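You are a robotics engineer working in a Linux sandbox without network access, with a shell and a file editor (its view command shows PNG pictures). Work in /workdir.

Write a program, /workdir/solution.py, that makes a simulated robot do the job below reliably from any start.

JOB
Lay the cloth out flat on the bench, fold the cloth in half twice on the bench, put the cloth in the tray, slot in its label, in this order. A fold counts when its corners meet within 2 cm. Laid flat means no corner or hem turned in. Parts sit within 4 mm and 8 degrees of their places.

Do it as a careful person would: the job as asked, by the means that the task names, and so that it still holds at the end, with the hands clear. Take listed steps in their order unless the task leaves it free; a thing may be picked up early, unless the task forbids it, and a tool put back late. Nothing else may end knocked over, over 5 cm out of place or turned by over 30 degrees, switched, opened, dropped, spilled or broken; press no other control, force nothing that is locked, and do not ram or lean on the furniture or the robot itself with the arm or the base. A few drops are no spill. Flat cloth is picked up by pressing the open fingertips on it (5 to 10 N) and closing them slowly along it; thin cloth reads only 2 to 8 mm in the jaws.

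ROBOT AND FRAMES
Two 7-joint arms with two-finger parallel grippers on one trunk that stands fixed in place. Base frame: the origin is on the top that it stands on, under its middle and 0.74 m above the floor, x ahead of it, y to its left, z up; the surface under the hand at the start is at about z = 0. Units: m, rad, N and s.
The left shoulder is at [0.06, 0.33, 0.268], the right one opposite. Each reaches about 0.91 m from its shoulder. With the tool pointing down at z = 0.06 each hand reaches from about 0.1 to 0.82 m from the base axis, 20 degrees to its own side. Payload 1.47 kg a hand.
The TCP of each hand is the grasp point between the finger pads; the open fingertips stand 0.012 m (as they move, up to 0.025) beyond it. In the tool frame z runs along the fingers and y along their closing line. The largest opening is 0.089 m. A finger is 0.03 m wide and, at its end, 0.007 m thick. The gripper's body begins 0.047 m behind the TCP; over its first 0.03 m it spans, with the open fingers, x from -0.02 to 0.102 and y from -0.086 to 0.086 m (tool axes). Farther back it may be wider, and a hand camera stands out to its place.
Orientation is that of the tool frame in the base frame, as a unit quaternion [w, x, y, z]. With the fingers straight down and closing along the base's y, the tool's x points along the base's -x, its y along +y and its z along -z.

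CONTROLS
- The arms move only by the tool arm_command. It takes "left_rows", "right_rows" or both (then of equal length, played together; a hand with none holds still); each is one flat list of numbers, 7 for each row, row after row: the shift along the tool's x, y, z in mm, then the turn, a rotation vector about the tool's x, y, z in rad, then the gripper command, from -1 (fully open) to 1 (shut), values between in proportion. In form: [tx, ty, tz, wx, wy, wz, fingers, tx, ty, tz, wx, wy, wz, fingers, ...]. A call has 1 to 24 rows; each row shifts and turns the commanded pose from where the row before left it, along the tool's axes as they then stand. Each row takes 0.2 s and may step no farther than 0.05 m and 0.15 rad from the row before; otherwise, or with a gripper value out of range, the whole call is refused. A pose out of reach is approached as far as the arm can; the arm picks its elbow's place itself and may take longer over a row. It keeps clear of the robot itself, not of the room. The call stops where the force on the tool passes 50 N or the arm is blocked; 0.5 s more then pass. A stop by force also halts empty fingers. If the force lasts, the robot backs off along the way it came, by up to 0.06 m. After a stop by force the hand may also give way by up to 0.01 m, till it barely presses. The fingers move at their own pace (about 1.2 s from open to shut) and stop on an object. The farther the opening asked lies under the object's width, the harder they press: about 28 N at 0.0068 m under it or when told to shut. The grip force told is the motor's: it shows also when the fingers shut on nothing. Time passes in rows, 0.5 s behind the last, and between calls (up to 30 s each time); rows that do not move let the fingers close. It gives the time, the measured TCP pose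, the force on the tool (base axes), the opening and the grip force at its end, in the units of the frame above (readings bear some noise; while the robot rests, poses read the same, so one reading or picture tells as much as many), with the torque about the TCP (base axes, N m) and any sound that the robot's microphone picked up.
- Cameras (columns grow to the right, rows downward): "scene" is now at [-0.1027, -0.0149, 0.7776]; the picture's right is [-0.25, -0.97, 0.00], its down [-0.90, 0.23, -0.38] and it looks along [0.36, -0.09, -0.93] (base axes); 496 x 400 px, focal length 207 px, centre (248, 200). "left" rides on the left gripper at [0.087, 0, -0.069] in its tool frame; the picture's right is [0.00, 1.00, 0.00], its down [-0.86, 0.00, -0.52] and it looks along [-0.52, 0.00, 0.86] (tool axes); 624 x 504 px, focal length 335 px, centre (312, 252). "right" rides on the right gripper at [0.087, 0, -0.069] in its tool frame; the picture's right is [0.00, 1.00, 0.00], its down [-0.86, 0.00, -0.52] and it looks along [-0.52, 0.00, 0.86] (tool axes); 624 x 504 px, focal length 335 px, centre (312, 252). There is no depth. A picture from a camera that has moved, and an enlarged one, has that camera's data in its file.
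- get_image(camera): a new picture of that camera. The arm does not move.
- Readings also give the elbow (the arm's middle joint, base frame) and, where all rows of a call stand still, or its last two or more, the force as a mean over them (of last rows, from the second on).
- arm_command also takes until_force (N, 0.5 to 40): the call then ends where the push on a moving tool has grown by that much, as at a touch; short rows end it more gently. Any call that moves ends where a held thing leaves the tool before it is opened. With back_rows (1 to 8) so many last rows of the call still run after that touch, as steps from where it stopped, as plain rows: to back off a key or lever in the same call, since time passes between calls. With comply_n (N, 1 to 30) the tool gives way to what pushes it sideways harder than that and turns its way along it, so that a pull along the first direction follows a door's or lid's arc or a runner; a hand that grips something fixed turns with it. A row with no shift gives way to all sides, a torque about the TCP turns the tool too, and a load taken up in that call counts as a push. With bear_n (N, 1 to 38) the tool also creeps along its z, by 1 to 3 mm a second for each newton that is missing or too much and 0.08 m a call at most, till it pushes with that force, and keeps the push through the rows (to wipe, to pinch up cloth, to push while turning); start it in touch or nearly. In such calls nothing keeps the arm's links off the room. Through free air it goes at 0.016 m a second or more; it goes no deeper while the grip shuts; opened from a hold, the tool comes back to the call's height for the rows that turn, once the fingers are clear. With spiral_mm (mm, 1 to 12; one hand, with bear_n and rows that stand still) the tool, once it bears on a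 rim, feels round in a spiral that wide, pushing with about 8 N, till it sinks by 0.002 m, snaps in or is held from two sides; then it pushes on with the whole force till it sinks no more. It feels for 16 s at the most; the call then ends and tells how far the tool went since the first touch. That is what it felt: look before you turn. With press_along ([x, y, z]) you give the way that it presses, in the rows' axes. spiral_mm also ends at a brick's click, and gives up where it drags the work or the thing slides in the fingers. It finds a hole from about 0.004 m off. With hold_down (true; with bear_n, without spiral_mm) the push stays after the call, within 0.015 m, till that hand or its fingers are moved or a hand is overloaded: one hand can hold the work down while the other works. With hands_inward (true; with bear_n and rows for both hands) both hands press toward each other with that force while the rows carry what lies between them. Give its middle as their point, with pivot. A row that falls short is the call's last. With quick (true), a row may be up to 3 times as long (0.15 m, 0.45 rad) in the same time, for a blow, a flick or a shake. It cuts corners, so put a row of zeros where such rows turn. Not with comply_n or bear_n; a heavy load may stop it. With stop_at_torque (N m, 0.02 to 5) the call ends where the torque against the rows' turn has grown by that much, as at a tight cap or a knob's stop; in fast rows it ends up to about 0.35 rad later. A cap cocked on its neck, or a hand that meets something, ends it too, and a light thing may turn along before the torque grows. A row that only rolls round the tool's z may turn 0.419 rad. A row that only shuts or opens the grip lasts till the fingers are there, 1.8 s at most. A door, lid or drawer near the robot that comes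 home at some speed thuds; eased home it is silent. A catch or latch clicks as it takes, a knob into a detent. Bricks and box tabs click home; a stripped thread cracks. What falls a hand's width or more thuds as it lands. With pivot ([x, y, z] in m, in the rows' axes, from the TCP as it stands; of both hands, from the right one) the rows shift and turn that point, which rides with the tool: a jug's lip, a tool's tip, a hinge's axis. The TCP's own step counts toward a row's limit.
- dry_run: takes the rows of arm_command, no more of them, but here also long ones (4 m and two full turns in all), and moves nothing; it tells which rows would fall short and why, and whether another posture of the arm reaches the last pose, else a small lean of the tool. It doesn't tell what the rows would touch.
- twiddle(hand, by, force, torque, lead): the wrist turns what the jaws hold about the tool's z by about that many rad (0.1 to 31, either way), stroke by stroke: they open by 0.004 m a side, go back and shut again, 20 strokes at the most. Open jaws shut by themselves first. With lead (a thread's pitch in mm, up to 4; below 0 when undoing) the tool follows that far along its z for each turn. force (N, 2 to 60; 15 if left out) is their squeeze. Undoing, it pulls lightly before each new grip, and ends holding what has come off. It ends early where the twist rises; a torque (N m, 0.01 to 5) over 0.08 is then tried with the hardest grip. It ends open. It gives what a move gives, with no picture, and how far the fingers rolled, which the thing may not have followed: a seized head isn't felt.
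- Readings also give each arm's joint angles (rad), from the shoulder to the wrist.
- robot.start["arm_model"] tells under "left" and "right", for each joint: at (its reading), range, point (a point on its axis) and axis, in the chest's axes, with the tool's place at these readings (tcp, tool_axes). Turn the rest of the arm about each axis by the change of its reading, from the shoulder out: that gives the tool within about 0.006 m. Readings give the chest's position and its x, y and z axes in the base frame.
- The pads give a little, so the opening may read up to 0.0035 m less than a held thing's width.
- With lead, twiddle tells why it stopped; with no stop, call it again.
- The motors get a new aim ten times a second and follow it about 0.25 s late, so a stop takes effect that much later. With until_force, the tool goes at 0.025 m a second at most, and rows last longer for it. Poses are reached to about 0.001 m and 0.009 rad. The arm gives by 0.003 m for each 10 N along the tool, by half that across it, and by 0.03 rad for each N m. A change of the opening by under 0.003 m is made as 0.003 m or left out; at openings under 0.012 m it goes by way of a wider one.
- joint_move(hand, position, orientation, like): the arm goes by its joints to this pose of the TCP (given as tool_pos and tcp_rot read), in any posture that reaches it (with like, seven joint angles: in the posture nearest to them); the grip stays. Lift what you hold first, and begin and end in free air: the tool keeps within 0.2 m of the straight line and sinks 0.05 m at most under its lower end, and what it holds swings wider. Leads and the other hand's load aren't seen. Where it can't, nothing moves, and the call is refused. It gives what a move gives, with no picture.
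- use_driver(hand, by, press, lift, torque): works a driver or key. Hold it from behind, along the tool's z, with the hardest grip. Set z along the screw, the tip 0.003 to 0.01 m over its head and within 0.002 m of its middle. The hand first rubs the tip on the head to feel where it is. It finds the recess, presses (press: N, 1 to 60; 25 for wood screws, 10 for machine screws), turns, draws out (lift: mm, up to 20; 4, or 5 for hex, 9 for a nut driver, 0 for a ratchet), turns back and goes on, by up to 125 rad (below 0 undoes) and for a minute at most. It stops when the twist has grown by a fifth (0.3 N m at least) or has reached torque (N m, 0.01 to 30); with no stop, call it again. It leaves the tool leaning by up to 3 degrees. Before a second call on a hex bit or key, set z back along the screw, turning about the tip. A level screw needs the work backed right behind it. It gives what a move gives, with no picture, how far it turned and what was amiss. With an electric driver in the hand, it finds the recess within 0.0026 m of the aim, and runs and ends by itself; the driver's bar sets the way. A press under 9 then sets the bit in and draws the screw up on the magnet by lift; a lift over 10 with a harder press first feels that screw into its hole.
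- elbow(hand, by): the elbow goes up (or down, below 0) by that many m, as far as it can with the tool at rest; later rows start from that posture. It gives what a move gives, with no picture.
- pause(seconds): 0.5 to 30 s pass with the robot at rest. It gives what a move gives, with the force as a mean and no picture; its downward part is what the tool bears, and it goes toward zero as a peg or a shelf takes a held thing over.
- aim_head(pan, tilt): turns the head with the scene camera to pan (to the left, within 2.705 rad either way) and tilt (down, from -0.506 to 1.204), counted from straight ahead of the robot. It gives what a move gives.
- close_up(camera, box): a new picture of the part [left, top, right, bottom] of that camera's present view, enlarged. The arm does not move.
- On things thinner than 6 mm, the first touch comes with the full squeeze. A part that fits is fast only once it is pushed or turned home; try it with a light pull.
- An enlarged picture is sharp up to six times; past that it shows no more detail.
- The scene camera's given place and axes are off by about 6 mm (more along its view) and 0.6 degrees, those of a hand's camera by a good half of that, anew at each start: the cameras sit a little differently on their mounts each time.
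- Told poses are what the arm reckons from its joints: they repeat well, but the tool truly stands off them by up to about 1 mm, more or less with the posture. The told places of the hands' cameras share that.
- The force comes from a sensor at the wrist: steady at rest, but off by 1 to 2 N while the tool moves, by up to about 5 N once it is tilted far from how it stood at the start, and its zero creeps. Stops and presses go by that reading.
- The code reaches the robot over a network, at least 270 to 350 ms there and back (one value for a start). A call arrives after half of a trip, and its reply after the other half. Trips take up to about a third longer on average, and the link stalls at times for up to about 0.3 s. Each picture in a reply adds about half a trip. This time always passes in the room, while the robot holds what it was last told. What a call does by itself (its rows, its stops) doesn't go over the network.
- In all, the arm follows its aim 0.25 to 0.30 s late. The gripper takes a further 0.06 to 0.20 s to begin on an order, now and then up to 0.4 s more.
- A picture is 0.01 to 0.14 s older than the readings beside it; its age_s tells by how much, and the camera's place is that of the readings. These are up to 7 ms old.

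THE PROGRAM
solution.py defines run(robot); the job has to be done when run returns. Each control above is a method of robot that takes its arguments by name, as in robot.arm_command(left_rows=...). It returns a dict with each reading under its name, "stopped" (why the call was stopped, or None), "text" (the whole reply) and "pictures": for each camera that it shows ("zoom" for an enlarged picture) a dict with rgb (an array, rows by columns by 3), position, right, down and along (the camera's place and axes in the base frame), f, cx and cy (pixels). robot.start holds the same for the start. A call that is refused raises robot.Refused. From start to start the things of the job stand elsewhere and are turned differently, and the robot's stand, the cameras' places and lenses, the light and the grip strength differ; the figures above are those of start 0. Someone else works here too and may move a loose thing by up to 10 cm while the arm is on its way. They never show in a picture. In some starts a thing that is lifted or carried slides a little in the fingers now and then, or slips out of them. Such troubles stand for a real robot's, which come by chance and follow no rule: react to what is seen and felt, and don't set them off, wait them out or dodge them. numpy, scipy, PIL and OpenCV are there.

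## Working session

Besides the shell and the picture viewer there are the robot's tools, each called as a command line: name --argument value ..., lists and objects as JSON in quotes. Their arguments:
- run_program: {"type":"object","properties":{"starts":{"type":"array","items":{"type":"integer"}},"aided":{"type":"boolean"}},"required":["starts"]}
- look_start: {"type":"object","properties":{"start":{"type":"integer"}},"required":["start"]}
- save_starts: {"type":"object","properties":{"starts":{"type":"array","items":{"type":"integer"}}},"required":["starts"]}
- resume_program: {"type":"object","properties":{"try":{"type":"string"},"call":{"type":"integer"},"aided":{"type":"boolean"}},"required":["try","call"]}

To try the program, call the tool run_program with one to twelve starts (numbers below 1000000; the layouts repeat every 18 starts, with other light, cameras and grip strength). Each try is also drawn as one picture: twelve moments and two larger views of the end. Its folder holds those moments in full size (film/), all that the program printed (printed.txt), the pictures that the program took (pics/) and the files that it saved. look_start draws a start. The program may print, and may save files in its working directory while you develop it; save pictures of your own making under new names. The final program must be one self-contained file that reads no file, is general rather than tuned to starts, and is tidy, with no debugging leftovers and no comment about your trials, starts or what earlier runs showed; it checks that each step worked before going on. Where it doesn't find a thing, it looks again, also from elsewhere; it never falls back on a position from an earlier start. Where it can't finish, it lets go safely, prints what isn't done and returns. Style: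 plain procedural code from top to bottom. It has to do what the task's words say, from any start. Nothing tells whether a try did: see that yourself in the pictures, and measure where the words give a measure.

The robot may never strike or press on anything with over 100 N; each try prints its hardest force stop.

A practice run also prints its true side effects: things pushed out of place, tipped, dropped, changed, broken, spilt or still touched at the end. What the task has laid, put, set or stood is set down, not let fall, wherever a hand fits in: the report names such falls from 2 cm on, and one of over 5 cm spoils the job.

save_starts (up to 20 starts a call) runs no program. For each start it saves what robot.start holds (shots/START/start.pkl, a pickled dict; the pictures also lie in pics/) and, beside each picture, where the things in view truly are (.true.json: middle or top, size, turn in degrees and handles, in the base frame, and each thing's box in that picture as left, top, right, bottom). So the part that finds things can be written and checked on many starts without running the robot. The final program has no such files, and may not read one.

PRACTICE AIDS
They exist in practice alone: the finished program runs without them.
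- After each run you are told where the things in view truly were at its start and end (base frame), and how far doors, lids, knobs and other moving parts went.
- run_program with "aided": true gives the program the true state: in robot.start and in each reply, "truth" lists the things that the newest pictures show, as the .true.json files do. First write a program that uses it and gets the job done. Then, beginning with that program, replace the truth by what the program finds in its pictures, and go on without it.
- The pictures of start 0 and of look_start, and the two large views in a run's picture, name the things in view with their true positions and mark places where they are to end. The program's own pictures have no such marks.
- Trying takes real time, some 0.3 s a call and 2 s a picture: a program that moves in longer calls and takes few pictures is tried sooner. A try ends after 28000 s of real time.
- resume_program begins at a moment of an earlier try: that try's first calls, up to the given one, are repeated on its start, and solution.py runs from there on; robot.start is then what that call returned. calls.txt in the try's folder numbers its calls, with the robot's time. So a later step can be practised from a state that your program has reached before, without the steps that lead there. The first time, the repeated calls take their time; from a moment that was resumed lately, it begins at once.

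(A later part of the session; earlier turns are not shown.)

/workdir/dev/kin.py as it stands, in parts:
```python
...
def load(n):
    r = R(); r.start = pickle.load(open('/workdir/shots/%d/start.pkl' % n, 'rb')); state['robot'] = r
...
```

```bash
cd /workdir; cat src/d_cloth.py
```

```text
# ---------------------------------------------------------------- handling cloth

def work_place():
    """The middle of the free bench beside the tray, where both hands reach."""
    return np.array([0.39, min(state["tray"][1] - 0.32, 0.0)])


def pair(middle, z, ahead, half, side=0.0, lean=0.0, tilt=0.0):
    """Both hands abreast, facing the heading `ahead`, their cameras turned outward by `side` degrees."""
    return {h: (at(middle + SIDE[h] * half * axes(ahead)[1], z), down(ahead + SIDE[h] * side, outward, SIDE[h] * tilt))
            for h, outward in zip(BOTH, np.broadcast_to(lean, 2))}


def with_jaws(stop, opening):
    return {hand: (*goal, opening) for hand, goal in stop.items()}


def half_apart():
    return np.linalg.norm((pose("left")[0] - pose("right")[0])[:2]) / 2


def tension():
    """How hard the cloth draws the two hands together."""
    pull = np.subtract(state["now"]["right_wrist_force"], state["now"]["left_wrist_force"]) / 2
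    return pull @ unit(pose("left")[0] - pose("right")[0])


def pinch(hands, opening, force=7, tries=1, back=(0.0, 0.0, 0.0)):
    """Press on the cloth and close along it; the finger on the side `back` stays put. Gives whether the hands hold."""
    free = {hand: twist(hand) for hand in hands}
    for hand in hands:
        touch(hand, 0.0)
    bear_evenly(free, opening, force, tries)
    steps = list(np.linspace(opening, 0.012, 2 + int(opening / 0.015))) + [0.0] * 3
    play({h: [(pose(h)[0] + np.multiply(back, opening - max(w, 0.008)) / 2, pose(h)[1], w) for w in steps]
          for h in hands}, bear_n=force)
    if max(map(width, hands)) > 0.014:
        dbg("STALL", width("left"), width("right"))  #DBG
        play({h: [(*pose(h), 0.0)] * 8 for h in hands}, bear_n=5)
    return all(map(holds, hands))


def unpinch(hands, opening, back=(0.0, 0.0, 0.0)):
    """Open the hands as they press, which lays what they hold flat again; the finger on the side `back` stays put."""
    play({h: [(pose(h)[0] - np.multiply(back, max(w - 0.008, 0.0)) / 2, pose(h)[1], w) for w in np.linspace(0.0, opening, 8)]
          for h in hands}, bear_n=10)
    set_jaws(hands, opening)
    rise(hands, 0.115, 0.015)


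def see_from(hand, z=0.002):
    """What a hand sees of the cloth's outline from where it stands."""
    outline = cloth_outline(snap(hand), z)[0]
    if outline is None:
        raise Trouble("the cloth was not where it had been seen")
    return outline


def reach(outline, origin, way, beside=0.015):
    """How far an outline extends along a ray."""
    local = outline - origin
    return (local[np.abs(local @ [way[1], -way[0]]) < beside] @ way).max(initial=-CLOTH)


def has_size(outline, length, breadth, slack):
    """Whether an outline is a full rectangle of about this size."""
    quad = corners(outline)
    lengths = np.sort(sides(quad))
    return (np.abs(lengths - [breadth, breadth, length, length]).max() < slack
            and area(outline) > 0.85 * lengths[:2].mean() * lengths[2:].mean())


def is_flat(outline):
    return area(outline) > 0.96 * CLOTH ** 2 and sides(corners(outline)).min() > 0.955 * CLOTH


def is_strip(outline):
    return has_size(outline, CLOTH + 0.012, CLOTH / 2 + 0.006, 0.022)


def is_packet(outline):
    return has_size(outline, CLOTH / 2 + 0.011, CLOTH / 2 + 0.005, 0.02)


# ---------------------------------------------------------------- laying flat

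def draw_open(outline):
    """Press on the edge that lies open and draw the cloth along by it, which pulls its pleats out."""
    quad = corners(outline)
    edge = heading(quad[1] - quad[2])
    grip = (quad[1] + quad[2]) / 2 - 0.025 * axes(edge)[1]
    move({"right": (at(grip, 0.12), down(-30), 0.0)}, {"right": (at(grip, 0.055), down(-30))})
    touch("right", 0.0)
    x, y = work_place()
    drag("right", [([x + 0.02, grip[1] + 0.04], -edge / 2), ([x + 0.01, grip[1] + 0.14], -edge), ([x - 0.02, y + 0.13], -edge)])
    rise(["right"], 0.10)
    return see_cloth(work_place())


def far_corners(ahead):
    """Each hand looks at the far corner of the cloth on its side. Gives their middle, distance and heading."""
    u, v = axes(ahead)
    left, right = (corner(see_from(hand), u, SIDE[hand] * v) for hand in BOTH)
    dbg("far corners", mm(right), mm(left), "hands", mm(pose("right")[0]), mm(pose("left")[0]), "true", truth() and mm(truth()["own_corners"]))  #DBG
    return (left + right) / 2, np.linalg.norm(left - right), heading(left - right) - 90


def hang(outline):
    """Pinch up the two far corners and hold the cloth taut between them. Gives where the hands stand."""
    quad = corners(outline)
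    middle, length, ahead = quad[:2].mean(0), sides(quad)[0], heading(quad[1] - quad[0]) - 90
    above = pair(middle - 0.005 * axes(ahead)[0], 0.09, ahead, length / 2 - 0.024)
    move({"right": (above["right"][0] + [0, 0, 0.03], above["right"][1], OPEN)})
    move(with_jaws(above, OPEN))
    found, length, ahead = far_corners(ahead)
    if np.linalg.norm(found - middle) > 0.02:
        raise Trouble("the cloth was not where it had been seen")
    set_jaws(BOTH, 0.03)
    move(pair(found - 0.005 * axes(ahead)[0], 0.036, ahead, length / 2 - 0.024), step=0.02)
    if not pinch(BOTH, 0.03):
        raise Trouble("the cloth was not gripped")
    middle, half = (pose("left")[0] + pose("right")[0])[:2] / 2, half_apart() + 0.0015
    top = work_place() + [0.07, 0.0]
    turned = -58 * top[1]
    move(pair(middle, 0.06, ahead, half), pair(top, 0.335, turned, half), step=0.025)
    dpull("lifted")  #DBG
    for _ in range(8):
        if not all(map(holds, BOTH)):
            raise Trouble("a corner of the cloth slipped out")
        if tension() > 1.5:
            break
        half += 0.0015
        move(pair(top, 0.335, turned, half))
        dpull("widened")  #DBG
    return top, turned, half


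def set_corners_down(middle, ahead, half):
    """Press the held corners down and open the hands outward, which smooths the corners out."""
    v = at(axes(ahead)[1], 0)
    move(pair(middle, 0.029, ahead, half - 0.004), step=0.005)
    play({h: [(*pose(h), 0.0)] * 4 for h in BOTH}, bear_n=3)
    play({h: [(pose(h)[0] + SIDE[h] * 0.011 * k * v, pose(h)[1], 0.03 * k) for k in (0.25, 0.5, 0.75, 1)]
          for h in BOTH}, bear_n=3)
    if T("SEE", 0): far_corners(ahead)  #DBG
    rise(BOTH, 0.08, 0.015)
    if T("SEE", 0): far_corners(ahead)  #DBG
    park_left()


def spread(outline):
    """Hang the cloth by two corners, so that it falls open, and lay it down at full length."""
    top, ahead, half = hang(outline)
    u = axes(ahead)[0]
    move(*[pair(top + forth * u, z, ahead, half)
           for forth, z in ((-0.15, 0.32), (-0.15, 0.28), (-0.03, 0.13), (0.05, 0.06), (0.085, 0.036))], step=0.02)
    set_corners_down(top + 0.085 * u, ahead, half)
    return see_cloth(work_place())


def lay_flat(outline):
    return draw_open(outline) if centre(outline)[1] < work_place()[1] - 0.12 else spread(outline)


# ---------------------------------------------------------------- folding

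def lay_lower_half(top, turned, half):
    """Lay the lower half of the hanging cloth down, anew if it pleats. Gives the middle and heading of its far edge."""
    u = axes(turned)[0]
    for _ in range(3):
        move(*[pair(top - back * u, z, turned, half) for back, z in ((-0.03, 0.32), (-0.02, 0.29), (0.185, 0.135), (0.165, 0.105))], step=0.015)
        middle, length, ahead = far_corners(turned)
        if abs(length - CLOTH) < 0.013 and abs(ahead - turned) < 6:
            return middle, ahead
        say("PLEAT", mm(length), ahead - turned)  #DBG
        move(pair(top - 0.12 * u, 0.26, turned, half), pair(top, 0.335, turned, half), step=0.02)
        call("pause", seconds=1.0)
    raise Trouble("the cloth did not lie down smoothly")


def first_fold(outline):
    """Hang the cloth by two corners, lay its lower half down, and bring the corners onto the other two."""
    top, turned, half = hang(outline)
    middle, ahead = lay_lower_half(top, turned, half)
    for short in (0.07, 0.03, 0.0):
        if short < 0.07:
            middle, _, ahead = far_corners(turned)
        u = axes(ahead)[0]
        middle, ahead = middle - (short + 0.003) * u, ahead - 2.5 * (short < 0.05)
        move(pair(middle, TIPS + max(0.01, 0.004 + 0.7 * short), ahead, half), step=0.012)
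    dpull("over")  #DBG
    if T("SEE", 0): far_corners(turned)  #DBG
    set_corners_down(middle, ahead, half)
    return see_cloth(middle - 0.07 * u, 0.28)


def turn_strip(outline):
    """Press on the middle of the folded strip and turn it till it points ahead."""
    quad = corners(outline)
    middle, ahead = quad.mean(0), heading(quad[1] - quad[0]) - 90
    move({"right": (at(middle, 0.10), down(ahead), 0.07)}, {"right": (at(middle, 0.04), down(ahead))})
    touch("right", -0.005)
    goal = work_place() + [0.02, 0.06]
    drag("right", [(middle + [0.02, 0], 90 - ahead), (goal, 90 - ahead)], 0.015)
    rise(["right"], 0.10)
    return see_cloth(goal, 0.28)


def grip_middle(outline, opening):
    """Pinch up a ridge across the middle of the strip. Gives where the hands stand."""
    quad = corners(outline)
    middle, ahead = quad.mean(0), heading(quad[1] - quad[2])
    u, v = axes(ahead)
    move({"right": (*pair(middle, 0.115, ahead, 0.085, 90, 12)["right"], 0.06)})
    move(with_jaws(pair(middle, 0.115, ahead, 0.055, 90, 12), 0.06))
    left, right = see_from("left", 0.003), see_from("right", 0.005)
    far, near = corner(left, u, v), corner(left, -u, v)
    origin = (far + near) / 2
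    if np.linalg.norm(origin - quad[1:3].mean(0)) > 0.025:
        raise Trouble("the cloth was not where it had been seen")
    u, v = axes(heading(far - near))
    ends = (origin + (reach(left, origin, v) - 0.022) * v,
            origin - (reach(right, origin, -v) - 0.016) * v + 0.0025 * u)
    middle, half, ahead = np.mean(ends, 0), np.linalg.norm(ends[0] - ends[1]) / 2, heading(ends[0] - ends[1]) - 90
    move(*[with_jaws(pair(middle, z, ahead, half, 90, (4, 11)), opening) for z in (0.07, 0.042)], step=0.02)
    pinch(BOTH, opening, 12, 4)
    say("ridge", [mm(width(h)) for h in BOTH], mm(opening)); prelift()  #DBG
    return middle, ahead, half_apart() - 0.001


def second_fold(outline):
    """Lift the strip by its middle, so that its ends hang together, and lay it down."""
    for opening in (0.056, 0.06, 0.058, 0.062, 0.066):
        middle, ahead, half = grip_middle(outline, opening)
        if all(holds(hand) and width(hand) < PROPPED for hand in BOTH):
            break
        unpinch(BOTH, opening + 0.01)
    else:
        raise Trouble("the middle of the strip could not be gripped")
    move(*[pair(middle, z, ahead, half, 90, (4, 11)) for z in (0.05, 0.185)], step=0.015)
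    if not all(map(holds, BOTH)):
        raise Trouble("the cloth slipped out")
    u, tilt = axes(LANDING)[0], 42
    end = np.array([0.41, min(state["tray"][1] - 0.27, -0.10)])
    way, turn = end - 0.16 * u - middle, LANDING - ahead
    move(*[pair(middle + way * share, 0.185 - 0.01 * share, ahead + turn * share, half, 90, (8, 14), tilt * part)
           for share, part in ((0.2, 0.6), (0.6, 1.0), (1.0, 1.0))], step=0.015)
    aside = 0.015 * axes(LANDING)[1]
    move(*[pair(end - short * u + aside * (short < 0.1), z, LANDING, half, 90, (8, 14), tilt)
           for short, z in ((0.145, 0.135), (0.06, 0.09), (0.022, 0.06), (0.0, 0.044))], step=0.012)
    end = end + aside
    play({h: [(*pose(h), 0.016)] * 3 for h in BOTH})
    move(*[pair(end + 0.025 * u, z, LANDING, half, 90, (8, 14), tilt) for z in (0.063, 0.14)], step=0.015)
    swing_to("left", *overlook("left", state["tray"][:2] + [0.03, 0], 0.25))
    swing_to("right", *overlook("right", end - 0.065 * u, 0.25))
    return see_cloth(end - 0.065 * u, 0.25)


# ---------------------------------------------------------------- into the tray

def trailing(tips, z, way, tilt):
    """The left hand over a place for its tips, its jaws closing along the heading `way`, its wrist tilted that way."""
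    return {"left": (at(tips + TIPS * np.sin(np.radians(tilt)) * axes(way)[0], z), down(way - 90, 0, -tilt))}


def fold_edge(outline):
    """The middle of the packet's folded edge, and the heading that this edge faces."""
    quad = corners(outline, LANDING)
    dbg("packet", mm(sides(quad)), "%.4f" % area(outline))  #DBG
    ahead = heading(quad[1] - quad[0]) - 90
    u = axes(ahead)[0]
    origin = quad[:2].mean(0) - 0.05 * u
    return origin + reach(outline, origin, u) * u, ahead


def scoop(seen, ahead):
    """Set one finger on the packet's fold and slide the other under it. Gives where the tips are, and their heading."""
    for depth in (0.018, 0.02, 0.022, 0.02, 0.024):
        move(with_jaws(trailing(seen - 0.045 * axes(ahead)[0], 0.15, ahead, 0), OPEN))
        edge, ahead = fold_edge(see_from("left", 0.006))
        if np.linalg.norm(edge - seen) > 0.025:
            raise Trouble("the cloth was not where it had been seen")
        u = axes(ahead)[0]
        seen, tips = edge, edge + (0.015 - depth) * u
        move(*[with_jaws(trailing(tips, z, ahead, 3.5), 0.03) for z in (0.07, 0.05)], step=0.02)
        gripped = pinch(["left"], 0.03, 12, 3, at(-u, 0))
        say("scoop %.1f" % (1000 * width("left")))  #DBG
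        if gripped and (width("left") > ONE_FOLD or depth > 0.023):
            return tips, ahead
        print("Trying again: the fingers did not catch the whole fold.")
        unpinch(["left"], 0.034, at(-u, 0))
    raise Trouble("the packet was not gripped")


def put_in_tray(outline):
    """Scoop the packet up by its fold, and draw it over the rim with its end trailing."""
    park_right()
    park_left()
    find_tray([state["tray"][:2]])
    tips, ahead = scoop(*fold_edge(outline))
    facing = 90 + wrap(state["tray"][2], 90)
    move(trailing(tips - 0.02 * axes(ahead)[0], 0.05, ahead, 0),
         *[trailing(state["tray"][:2] + forth * axes(facing)[0], z, facing, tilt) for forth, z, tilt in (
             (-0.17, 0.135, -10), (-0.03, 0.145, -15), (-0.015, 0.12, -15), (0.04, 0.08, -5), (0.067, 0.05, 0))], step=0.012)
    set_jaws(["left"], 0.026)
    rise(["left"], 0.12, 0.012)
    park_left()
    pack("in tray", axes(facing)[0])  #DBG


def is_in_tray():
    """Whether the left hand sees the folded cloth lie in the tray."""
    outline = cloth_outline(snap("left"), 0.02, 0.62)[0]
    if outline is None:
        return False
    offsets = (corners(outline) - state["tray"][:2]) @ np.transpose(axes(state["tray"][2]))
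    say("in tray?", mm(offsets), mm(sides(corners(outline))), "%.4f" % area(outline))  #DBG
    return np.abs(offsets.mean(0)).max() < 0.07
```

```bash
cd /workdir; cat src/f_main.py; ls runs/214_start192 runs/214_start192/pics; head -c 6000 runs/214_start195/calls.txt
```

```text
# ---------------------------------------------------------------- the job

def let_go():
    """Set down whatever the hands hold, open them, and lift them clear."""
    hands = [hand for hand in BOTH if holds(hand)]
    if hands:
        play(route([{h: (at(pose(h)[0], 0.012), pose(h)[1]) for h in hands}], 0.005), until_force=3)
    for hand in BOTH:
        set_jaws([hand], min(width(hand) + 0.025, OPEN))
    for _ in range(3):
        if not play(route([{h: (at(pose(h)[0], max(pose(h)[0][2], 0.16)), pose(h)[1]) for h in BOTH}], 0.015)):
            break


def next_step(outline, done):
    """Take the cloth one step further from the shape that it has. Gives its new outline; None once it is in the tray."""
    if is_flat(outline):
        done[:] = STEPS[:1]
        dbgt("flat")  #DBG
        return first_fold(outline)
    if done and is_strip(outline):
        done[:] = STEPS[:2]
        lengths = sides(corners(outline))
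        if lengths[0] < lengths[1]: strip("strip")  #DBG
        return turn_strip(outline) if lengths[0] > lengths[1] else second_fold(outline)
    if len(done) >= 2 and is_packet(outline):
        done[:] = STEPS[:3]
        pack("packet", axes(LANDING)[0], "right"); peek(outline)  #DBG
        put_in_tray(outline)
        return None if is_in_tray() else see_cloth(work_place())
    dbgt("not flat"); (say if done else dbg)("not flat", mm(sides(corners(outline))), "%.4f" % area(outline))  #DBG
    if T("STRICT", 1) and len(done): raise KeyError("odd shape")  #DBG
    done.clear()
    return lay_flat(outline)


def look_again(outline):
    find_tray([state["tray"][:2]])
    swing_to("right", *overlook("right", centre(outline), 0.33))
    return see_cloth(centre(outline))


def do_cloth(done):
    outline, lost = look_round(), False
    for _ in range(14):
        try:
            outline, lost = look_again(outline) if lost else next_step(outline, done), False
        except (Trouble, state["robot"].Refused) as trouble:
            print("Trying again: %s." % trouble)
            let_go()
            lost = True
        if outline is None:
            done[:] = STEPS[:4]
            return
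    raise Trouble("the cloth did not take the shape that it should")


def do_label(done):
    lost = False
    for _ in range(9):
        try:
            if lost:
                park_right()
            card, lost = see_card(), False
            if card is not None:
                slot_label(draw_label(card))
                continue
            label = see_label()
            if is_seated(*label):
                dcard("end")  #DBG
                done[:] = STEPS
                return
            regain_label(*label)
        except (Trouble, state["robot"].Refused) as trouble:
            print("Trying again: %s." % trouble)
            dcard("trouble")  #DBG
            let_go()
            lost = True
    raise Trouble("the label could not be slotted in")


def begin(robot):
    state.update(robot=robot, now=dict(robot.start), opening={h: robot.start[h + "_grip_width"] for h in BOTH},
                 mount={camera: np.zeros(6) for camera in ("left", "right", "scene")}, misfit=dict.fromkeys(BOTH, 0.9))


def run(robot):
    begin(robot)
    done = []
    try:
        do_cloth(done)
        do_label(done)
    except (Trouble, robot.Refused) as trouble:
        let_go()
        print("Gave up: %s. Not done: %s." % (trouble, "; ".join(STEPS[len(done):])))
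runs/214_start192:
calls.txt
film
film.png
pics
printed.txt
solution.py

runs/214_start192/pics:
000_left.json
000_left.png
000_right.json
000_right.png
000_scene.json
000_scene.png
002_left.json
002_left.png
006_right.json
006_right.png
016_right.json
016_right.png
020_left.json
020_left.png
021_right.json
021_right.png
035_left.json
035_left.png
036_right.json
036_right.png
038_left.json
038_left.png
039_right.json
039_right.png
042_left.json
042_left.png
043_right.json
043_right.png
053_right.json
053_right.png
061_right.json
061_right.png
066_left.json
066_left.png
067_right.json
067_right.png
087_right.json
087_right.png
092_left.json
092_left.png
094_left.json
094_left.png
107_left.json
107_left.png
120_left.json
120_left.png
133_left.json
133_left.png
145_left.json
145_left.png
159_left.json
159_left.png
161_left.json
161_left.png
180_left.json
180_left.png
182_left.json
182_left.png
185_left.json
185_left.png
186_zoom.json
186_zoom.png
1 4.6 s joint_move
2 5.0 s get_image
3 10.4 s joint_move
4 11.4 s arm_command
5 11.9 s get_image
6 13.9 s arm_command
7 14.2 s get_image
8 17.0 s arm_command
9 20.3 s arm_command
10 26.0 s arm_command
11 28.9 s arm_command
12 30.4 s arm_command
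13 33.0 s arm_command
14 33.4 s get_image
15 35.9 s arm_command
16 39.1 s arm_command
17 39.6 s get_image
18 40.2 s get_image
19 43.3 s arm_command
20 44.9 s arm_command
21 46.9 s arm_command
22 49.0 s arm_command
23 50.5 s arm_command
24 58.2 s arm_command
25 62.1 s arm_command
26 67.8 s arm_command
27 69.3 s arm_command
28 69.7 s get_image
29 70.2 s get_image
30 72.1 s arm_command
31 72.5 s get_image
32 73.0 s get_image
33 75.5 s arm_command
34 75.9 s get_image
35 76.4 s get_image
36 78.5 s arm_command
37 79.8 s arm_command
38 81.5 s arm_command
39 83.1 s arm_command
40 84.8 s arm_command
41 87.3 s arm_command
42 89.3 s arm_command
43 89.8 s get_image
44 92.5 s arm_command
45 95.2 s arm_command
46 100.7 s arm_command
47 102.2 s arm_command
48 105.6 s arm_command
49 106.0 s get_image
50 109.9 s arm_command
51 113.4 s arm_command
52 113.7 s get_image
53 114.3 s get_image
54 116.4 s arm_command
55 118.9 s arm_command
56 121.3 s arm_command
57 122.9 s arm_command
58 124.4 s arm_command
59 125.8 s arm_command
60 127.4 s arm_command
61 137.1 s arm_command
62 142.7 s arm_command
63 143.7 s arm_command
64 146.1 s arm_command
65 147.7 s arm_command
66 149.1 s arm_command
67 149.5 s get_image
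68 150.1 s get_image
69 152.2 s arm_command
70 154.7 s arm_command
71 157.3 s arm_command
72 159.3 s arm_command
73 168.9 s arm_command
74 172.2 s arm_command
75 176.9 s arm_command
76 182.0 s arm_command
77 183.9 s arm_command
78 186.6 s arm_command
79 189.8 s joint_move
80 191.9 s joint_move
81 193.5 s arm_command
82 193.9 s get_image
83 196.8 s joint_move
84 198.5 s arm_command
85 199.7 s joint_move
86 200.1 s get_image
87 203.1 s arm_command
88 203.5 s get_image
89 206.2 s arm_command
90 209.3 s arm_command
91 210.8 s arm_command
92 212.3 s arm_command
93 213.8 s arm_command
94 216.2 s arm_command
95 221.9 s arm_command
96 225.7 s arm_command
97 227.4 s arm_command
98 229.7 s arm_command
99 231.6 s arm_command
100 232.1 s get_image
101 233.4 s joint_move
102 233.8 s get_image
103 238.1 s arm_command
104 240.0 s arm_command
105 241.8 s arm_command
106 247.5 s arm_command
107 248.8 s arm_command
108 252.1 s arm_command
109 253.4 s arm_command
110 255.3 s arm_command
111 256.6 s arm_command
112 260.3 s arm_command
113 261.7 s arm_command
114 263.4 s arm_command
115 266.1 s joint_move
116 268.2 s arm_command
117 268.5 s get_image
118 270.3 s joint_move
119 270.8 s get_image
120 272.9 s joint_move
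121 273.2 s get_image
122 273.7 s close_up
```

```bash
cd /workdir; cat > dev/m214.py <<'EOF'
import sys,glob,json,re
import numpy as np, cv2
from PIL import Image, ImageDraw
run=sys.argv[1]; starts=sys.argv[2:]
rows=[]
for s in starts:
    d=f'runs/{run}_start{s}/pics'
    fs=sorted(glob.glob(d+'/*_left.json'))
    sel=[]
    for f in fs:
        j=json.load(open(f))
        p=np.array(j['position'])
        sel.append((f,p))
    print(s,[(f.split('/')[-1][:3],np.round(p,2).tolist()) for f,p in sel][5:])
EOF
python3 dev/m214.py 214 195 196 201; ls runs/214_start195/film; ls dev | tail -40
```

```text
195 [('044', [0.45, -0.19, 0.12]), ('068', [0.41, -0.1, 0.16]), ('086', [0.41, -0.1, 0.16]), ('109', [0.54, 0.01, 0.32]), ('112', [0.46, -0.32, 0.22]), ('126', [0.54, 0.01, 0.32]), ('128', [0.55, 0.01, 0.32]), ('146', [0.55, 0.01, 0.32]), ('148', [0.56, -0.02, 0.32]), ('150', [0.48, 0.01, 0.29])]
196 [('042', [0.44, -0.19, 0.12]), ('065', [0.41, -0.1, 0.16]), ('092', [0.54, 0.01, 0.32]), ('094', [0.46, -0.31, 0.22]), ('107', [0.46, -0.31, 0.22]), ('121', [0.54, 0.01, 0.32]), ('124', [0.55, 0.01, 0.32]), ('143', [0.55, 0.01, 0.32]), ('145', [0.56, -0.02, 0.32]), ('147', [0.48, 0.01, 0.29])]
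201 [('042', [0.49, 0.11, 0.12]), ('068', [0.41, 0.21, 0.16]), ('088', [0.41, 0.21, 0.16]), ('107', [0.41, 0.21, 0.17]), ('123', [0.41, 0.21, 0.16]), ('140', [0.41, 0.21, 0.16]), ('166', [0.54, 0.41, 0.32]), ('169', [0.45, -0.16, 0.22]), ('180', [0.45, -0.16, 0.22]), ('191', [0.46, -0.16, 0.22]), ('204', [0.55, 0.41, 0.32]), ('206', [0.56, 0.41, 0.32]), ('222', [0.56, 0.41, 0.32]), ('225', [0.57, 0.38, 0.32]), ('227', [0.48, 0.41, 0.29])]
00_0s.png
01_26s.png
02_39s.png
03_58s.png
04_78s.png
05_101s.png
06_113s.png
07_146s.png
08_182s.png
09_214s.png
10_238s.png
11_274s.png
col.py
crop.py
e1.py
e10.py
e11.py
e12.py
e13.py
e14.py
e15.py
e16.py
e17.py
e18.py
e19.py
e2.py
e20.py
e21.py
e22.py
e23.py
e24.py
e3.py
e4.py
e5.py
e6.py
e7.py
e8.py
e9.py
fing.py
fing2.py
grid.py
kin.py
lab.sh
last.sh
lib0.py
m214.py
mont.py
show.sh
t1.py
tri.py
util.py
zm.py
```

View /workdir/runs/214_start196/film.png

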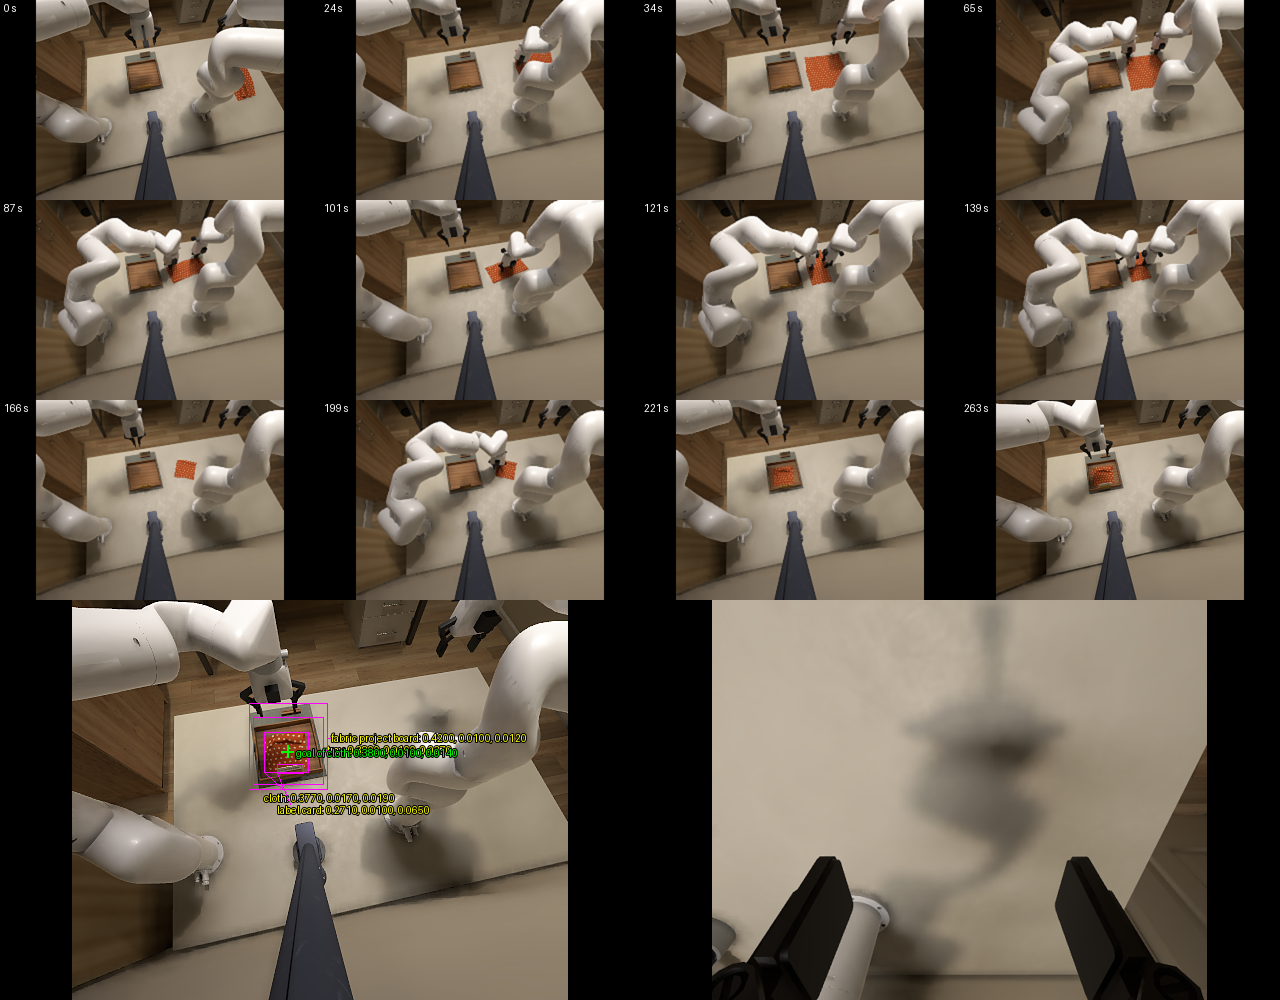

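```bash
cd /workdir; cat > dev/m214.py <<'EOF'
import sys,glob,json,re
import numpy as np, cv2
from PIL import Image, ImageDraw
run=sys.argv[1]; out=sys.argv[2]; starts=sys.argv[3:]
def ortho(f,c,z,half=0.1,n=300):
    j=json.load(open(f)); im=np.array(Image.open(f.replace('.json','.png')).convert('RGB'))
    g=np.linspace(half,-half,n)
    X,Y=np.meshgrid(g,g,indexing='ij')
    P=np.stack([c[0]+X,c[1]+Y,np.full_like(X,z)],-1)-np.array(j['position'])
    d=P@np.array(j['along'])
    u=j['cx']+j['f']*(P@np.array(j['right']))/d; v=j['cy']+j['f']*(P@np.array(j['down']))/d
    return cv2.remap(im,u.astype('f4'),v.astype('f4'),cv2.INTER_CUBIC)
rows=[]
for s in starts:
    d=f'runs/{run}_start{s}/pics'
    dy=0.4 if int(s)%18==3 else 0
    fs=sorted(glob.glob(d+'/*_left.json'))
    P=[np.array(json.load(open(f))['position']) for f in fs]
    sc=[i for i,p in enumerate(P) if abs(p[2]-0.22)<0.012 and p[1]<-0.1]
    ey=min(0.01+dy-0.27,-0.10)
    t=[ortho(fs[i],(0.385,ey-0.05),0.006) for i in (sc[0],sc[-1])]
    t.append(ortho(fs[sc[-1]+1],(0.38,0.01+dy),0.02))
    r=Image.fromarray(np.hstack(t)); ImageDraw.Draw(r).text((4,4),f'{s} n={len(sc)}',fill='blue'); rows.append(np.array(r))
if len(rows)%2: rows.append(rows[0]*0)
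Image.fromarray(np.vstack([np.hstack(rows[i:i+2]) for i in range(0,len(rows),2)])).save(out)
EOF
python3 dev/m214.py 214 pics/m214.png 192 195 196 201 189 197 188 191
```

```text
(no output)
```

View /workdir/pics/m214.png

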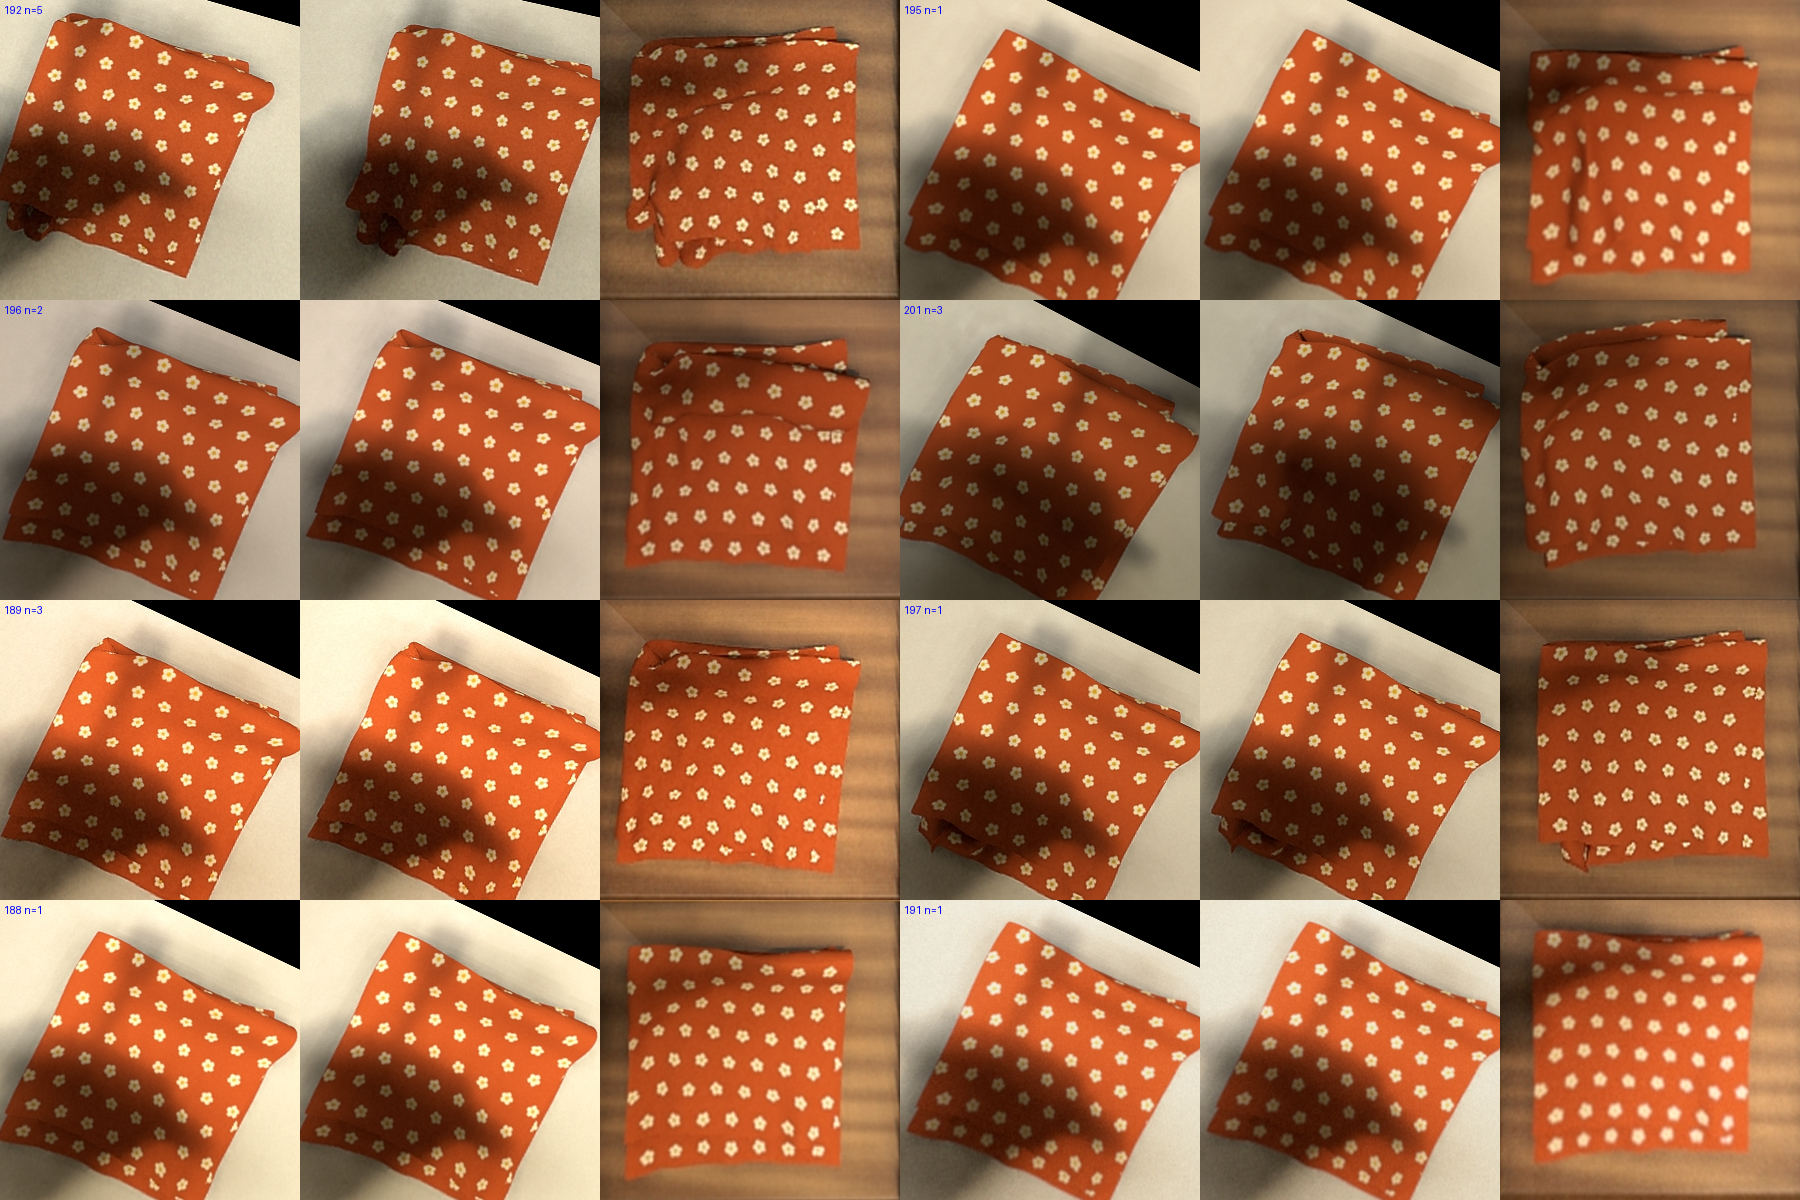

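```bash
cd /workdir; grep -n "def strip" -A14 src/dbg.py; grep -n "def pack" -A22 src/dbg.py; for d in $(ls -d runs/21[0-3]_* runs/20[5-9]_* | tail -30); do echo "== $d"; grep -hE "^(strip|packet|in tray |scoop|ridge)" $d/printed.txt | cut -c1-200; done | tail -120; cat src/t_two.py | head -50
```

```text
37:def strip(tag):
38-    if not truth(): return
39-    C = np.array(truth()["own_corners"]); v = unit((C[1] + C[2] - C[0] - C[3])[:2]); u = np.array([v[1], -v[0]])
40-    e = lambda a, b: mm([(C[a] - C[b])[:2] @ u, (C[a] - C[b])[:2] @ v])
41-    say("%-10s" % tag, "top-bottom (ahead, left): right", e(0, 3), "left", e(1, 2), "len", mm(sides(C)[[0, 2]]), "top %.0f" % (truth()["top_z"] * 1000))
42-_call = call
43-def call(control, **args):
44-    reply = _call(control, **args)
45-    if state.get("trace") is not None and control == "arm_command":
46-        o, u, v = state["trace"]; out = []
47-        for h in BOTH:
48-            p, r = pose(h); n = state["now"]
49-            out.append("%s u %.1f v %.1f z %.1f roll %.0f yaw %.0f Fu %.1f Fv %.1f Fz %.1f w %.1f" % (h[0], (p[:2] - o) @ u * 1000, (p[:2] - o) @ v * 1000, p[2] * 1000, r[:2, 2] @ u * 1000, r[:2, 0] @ u * 1000,
50-                       np.dot(n[h + "_wrist_force"][:2], u), np.dot(n[h + "_wrist_force"][:2], v), n[h + "_wrist_force"][2], width(h) * 1000))
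51-        dbg(" | ".join(out))
79:def pack(tag, u, cam="left"):
80-    if not state["robot"].start.get("truth"): return
81-    if cam == "both": snap("right")
82-    if cam != "right": snap("left")
83-    if not truth(): return say(tag, "cloth not in view")
84-    C = np.array(truth()["own_corners"]); D = np.linalg.norm(C[:, None] - C[None], axis=2); R = (C - C.mean(0)) * 1000
85-    a, l = R[:, :2] @ u, R[:, :2] @ [-u[1], u[0]]
86-    if tag == "hang": a = R[:, 2]
87-    say("%-8s" % tag, "al", a.round().astype(int).tolist(), "lat", l.round().astype(int).tolist(),
88-        "| outer %.0f inner %.0f gap %.0f rot %.0f m %.0f MAX %.0f top %.0f" % (a[1] - a[0], a[2] - a[3], (a[0] + a[1] - a[2] - a[3]) / 2, (l[0] - l[1] + l[3] - l[2]) / 2, l[0] - l[1] - l[3] + l[2], D.max() * 1000, truth()["top_z"] * 1000))
89-def prelift():
90-    if not state["robot"].start.get("truth") or not T("PRE", 0): return
91-    views = {h: snap(h) for h in BOTH}
92-    tips = {h: (pose(h)[0] + TIPS * pose(h)[1][:, 2])[:2] for h in BOTH}
93-    v = unit(tips["left"] - tips["right"]); u = np.array([v[1], -v[0]])
94-    C = (tquad() - tips["left"]) @ np.array([u, v]).T * 1000
95-    say("prelift  along", C[:, 0].round().astype(int).tolist(), "lat", C[:, 1].round().astype(int).tolist(), "| outer %.0f inner %.0f" % (C[0, 0] + C[1, 0], C[3, 0] + C[2, 0]))
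96-    for h in BOTH:
97-        o = cloth_outline(views[h], 0.004)[0]
98-        dbg("   ", h, [mm((corner(o, u * s, v * t) - tips["left"]) @ np.array([u, v]).T) for s, t in ((1, 1), (-1, 1), (1, -1), (-1, -1))])
99-def landings(end, half):
100-    u, v = axes(LANDING)
101-    for name, V in T("LV", []):
scoop {'F': 26, 'TILT': 3.5} w 0.0 slid [2, 3, 2, 2] z 26.2
scoop {'F': 26, 'TILT': 3.5} w 0.0 slid [3, 3, 3, 3] z 26.4
scoop {'F': 26, 'TILT': 3.5} w 3.1 slid [0, -1, 0, -1] z 26.3
in tray  al [49, -8, -23, -18] lat [6, 14, -5, -14] | outer -57 inner -5 gap 42 rot -8 m 1 MAX 74 top 63
== runs/212_start171
strip      top-bottom (ahead, left): right [1, -3] left [-8, -3] len [292, 292] top 14
ridge [4, 4] 56
packet   al [5, 1, -6, 1] lat [-1, -2, 6, -3] | outer -4 inner -7 gap 5 rot -4 m 9 MAX 13 top 22
scoop {'F': 26, 'TILT': 3.5} w 3.6 slid [-7, 1, -7, -6] z 26.3
in tray  al [3, 14, -12, -5] lat [3, -2, 1, -3] | outer 12 inner -8 gap 17 rot 1 m 9 MAX 27 top 38
scoop {'F': 26, 'TILT': 3.5} w 2.1 slid [0, 4, 1, 0] z 25.9
in tray  al [8, -24, 6, 10] lat [18, -11, 0, -8] | outer -31 inner -5 gap -16 rot 10 m 37 MAX 45 top 62
== runs/212_start172
strip      top-bottom (ahead, left): right [3, -4] left [-9, -3] len [293, 292] top 15
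ridge [5, 6] 56
packet   al [5, 1, -6, 0] lat [-4, 2, 10, -8] | outer -4 inner -5 gap 6 rot -12 m 13 MAX 19 top 21
scoop {'F': 14, 'TILT': 1.0} w 2.6 slid [7, 8, 9, 6] z 26.7
in tray  al [-3, 4, 2, -2] lat [-7, 3, 13, -10] | outer 7 inner 4 gap 0 rot -16 m 13 MAX 23 top 35
scoop {'F': 14, 'TILT': 1.0} w 0.0 slid [3, 3, 2, 2] z 29.3
scoop {'F': 14, 'TILT': 1.0} w 3.8 slid [2, 3, 3, 3] z 26.4
in tray  al [0, 4, -4, -1] lat [-1, 0, 7, -5] | outer 4 inner -3 gap 4 rot -6 m 11 MAX 12 top 41
== runs/212_start173
strip      top-bottom (ahead, left): right [2, -4] left [-10, -4] len [290, 290] top 14
ridge [4, 3] 56
packet   al [4, 0, -4, 0] lat [-1, -2, 8, -4] | outer -4 inner -5 gap 4 rot -6 m 13 MAX 13 top 23
scoop {'F': 14, 'TILT': 1.0} w 2.3 slid [4, 4, 4, 3] z 26.4
in tray  al [5, -8, 0, 4] lat [5, -23, 15, 4] | outer -12 inner -4 gap -3 rot 8 m 39 MAX 39 top 45
scoop {'F': 14, 'TILT': 1.0} w 3.1 slid [2, 2, 3, 2] z 26.3
in tray  al [8, -6, -3, 2] lat [5, -16, 8, 2] | outer -13 inner -5 gap 2 rot 7 m 27 MAX 25 top 48
== runs/212_start174
strip      top-bottom (ahead, left): right [4, -6] left [-7, -2] len [293, 289] top 14
ridge [3, 3] 56
packet   al [2, 1, -6, 2] lat [3, -3, 1, -1] | outer -1 inner -8 gap 4 rot 2 m 8 MAX 8 top 25
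scoop {'F': 26, 'TILT': 3.5} w 3.1 slid [4, 4, 4, 4] z 25.6
in tray  al [1, 2, -5, 2] lat [2, -4, 4, -2] | outer 1 inner -7 gap 3 rot -0 m 12 MAX 11 top 39
scoop {'F': 26, 'TILT': 3.5, 'LAT': -0.012} w 2.3 slid [2, 2, 2, 2] z 25.7
in tray  al [15, -45, -1, 32] lat [14, 1, -3, -13] | outer -60 inner -33 gap -30 rot 1 m 23 MAX 78 top 49
== runs/213_start175
strip      top-bottom (ahead, left): right [3, -2] left [-8, -3] len [286, 287] top 14
ridge [3, 3] 56
packet   al [-5, 9, -3, -1] lat [1, 0, -4, 3] | outer 14 inner -2 gap 4 rot 4 m -5 MAX 14 top 23
scoop 3.5 0.01
in tray  al [-2, 8, -3, -2] lat [-2, 2, -3, 3] | outer 10 inner -1 gap 5 rot 1 m -10 MAX 12 top 37
== runs/213_start176
strip      top-bottom (ahead, left): right [4, -6] left [-6, -1] len [287, 282] top 14
ridge [3, 3] 56
packet   al [-4, 10, -3, -3] lat [-5, 5, 1, 0] | outer 14 inner -0 gap 6 rot -5 m -9 MAX 17 top 38
scoop 1.6 0.01
in tray  al [10, 18, -11, -16] lat [-22, 2, 13, 6] | outer 8 inner 5 gap 27 rot -15 m -17 MAX 41 top 37
== runs/213_start177
strip      top-bottom (ahead, left): right [4, -4] left [-8, -2] len [286, 284] top 14
ridge [3, 5] 56
packet   al [-3, 8, -4, -1] lat [1, 1, -4, 3] | outer 11 inner -2 gap 5 rot 3 m -6 MAX 13 top 21
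scoop 2.0 0.013
in tray  al [13, 8, -12, -9] lat [-10, 1, 2, 7] | outer -5 inner -3 gap 21 rot -3 m -16 MAX 28 top 35
== runs/213_start178
strip      top-bottom (ahead, left): right [3, -7] left [-3, -6] len [284, 283] top 13
ridge [3, 9] 56
ridge [3, 3] 60
packet   al [-5, 14, -5, -4] lat [1, -4, 0, 3] | outer 19 inner -2 gap 9 rot 4 m 1 MAX 19 top 29
scoop 0.0 0.013
scoop 2.0 0.016
in tray  al [16, 9, -15, -10] lat [-17, -1, 8, 9] | outer -7 inner -5 gap 26 rot -8 m -17 MAX 41 top 46
== runs/213_start179
strip      top-bottom (ahead, left): right [3, -5] left [-8, -3] len [283, 281] top 14
ridge [3, 4] 56
packet   al [-5, 10, -1, -4] lat [-2, 4, -3, 2] | outer 15 inner 2 gap 5 rot -1 m -10 MAX 16 top 38
scoop 4.3 0.013
== runs/213_start180
strip      top-bottom (ahead, left): right [4, -7] left [-5, -2] len [288, 283] top 13
ridge [3, 9] 56
ridge [8, 3] 60
ridge [7, 4] 58
ridge [8, 5] 62
ridge [3, 3] 66
packet   al [-11, 18, 1, -8] lat [7, -9, -8, 10] | outer 29 inner 8 gap 7 rot 17 m -2 MAX 33 top 23
scoop 0.0 0.01
scoop 0.0 0.013
scoop 1.2 0.016
== runs/213_start181
strip      top-bottom (ahead, left): right [4, -7] left [-7, -3] len [282, 278] top 14
ridge [3, 8] 56
ridge [2, 9] 60
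ridge [7, 8] 58
ridge [4, 3] 62
packet   al [-5, 16, -7, -4] lat [-3, 1, 2, 0] | outer 20 inner -3 gap 11 rot -3 m -2 MAX 23 top 21
scoop 0.5 0.013
scoop 0.7 0.016
scoop 3.6 0.02
in tray  al [-1, 9, -5, -2] lat [-3, 2, 1, 1] | outer 10 inner -3 gap 7 rot -3 m -6 MAX 14 top 36
== runs/213_start182
strip      top-bottom (ahead, left): right [4, -7] left [-7, -2] len [288, 283] top 13
ridge [3, 3] 56
packet   al [-3, 6, -2, 0] lat [0, 2, -2, 1] | outer 9 inner -2 gap 3 rot 1 m -5 MAX 9 top 30
scoop 2.0 0.01
in tray  al [6, 7, -8, -4] lat [-8, 1, 2, 6] | outer 1 inner -4 gap 13 rot -2 m -13 MAX 17 top 50
== runs/213_start184
strip      top-bottom (ahead, left): right [2, -6] left [-6, -3] len [286, 282] top 14
ridge [3, 3] 56
packet   al [-5, 11, -4, -2] lat [7, -7, -9, 9] | outer 16 inner -2 gap 6 rot 16 m -5 MAX 21 top 22
scoop 2.0 0.01
in tray  al [8, 9, -11, -5] lat [-5, -4, -3, 12] | outer 1 inner -6 gap 16 rot 7 m -16 MAX 21 top 35
== runs/213_start185
strip      top-bottom (ahead, left): right [3, -4] left [-8, -4] len [280, 280] top 14
ridge [3, 4] 56
packet   al [-2, 7, -3, -1] lat [1, 2, -7, 5] | outer 9 inner -2 gap 5 rot 6 m -13 MAX 14 top 23
scoop 2.2 0.01
in tray  al [13, 7, -10, -10] lat [-9, 3, -2, 8] | outer -5 inner -1 gap 20 rot -1 m -22 MAX 28 top 36
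== runs/213_start186
strip      top-bottom (ahead, left): right [5, -8] left [-6, -2] len [285, 278] top 14
ridge [3, 3] 56
packet   al [-3, 9, -5, -1] lat [-2, -1, -2, 5] | outer 13 inner -4 gap 6 rot 3 m -9 MAX 15 top 23
scoop 2.0 0.013
in tray  al [14, 9, -13, -9] lat [-15, 1, 3, 11] | outer -5 inner -4 gap 23 rot -4 m -24 MAX 35 top 35
== runs/213_start187
strip      top-bottom (ahead, left): right [3, -6] left [-7, -5] len [283, 282] top 13
ridge [3, 3] 56
packet   al [-2, 8, -8, 2] lat [1, -1, -2, 3] | outer 10 inner -10 gap 6 rot 4 m -3 MAX 16 top 21
scoop 1.6 0.01
in tray  al [11, 9, -13, -6] lat [-10, 4, 1, 5] | outer -3 inner -7 gap 20 rot -5 m -18 MAX 27 top 34

def run(robot):
    begin(robot)
    find_tray()
    outline = find_cloth()
    outline = lay_flat(outline); dbg("flat?", is_flat(outline))
    outline, ahead = first_fold(outline)
    outline = turn_strip(outline, ahead)
    outline = second_fold(outline)
```

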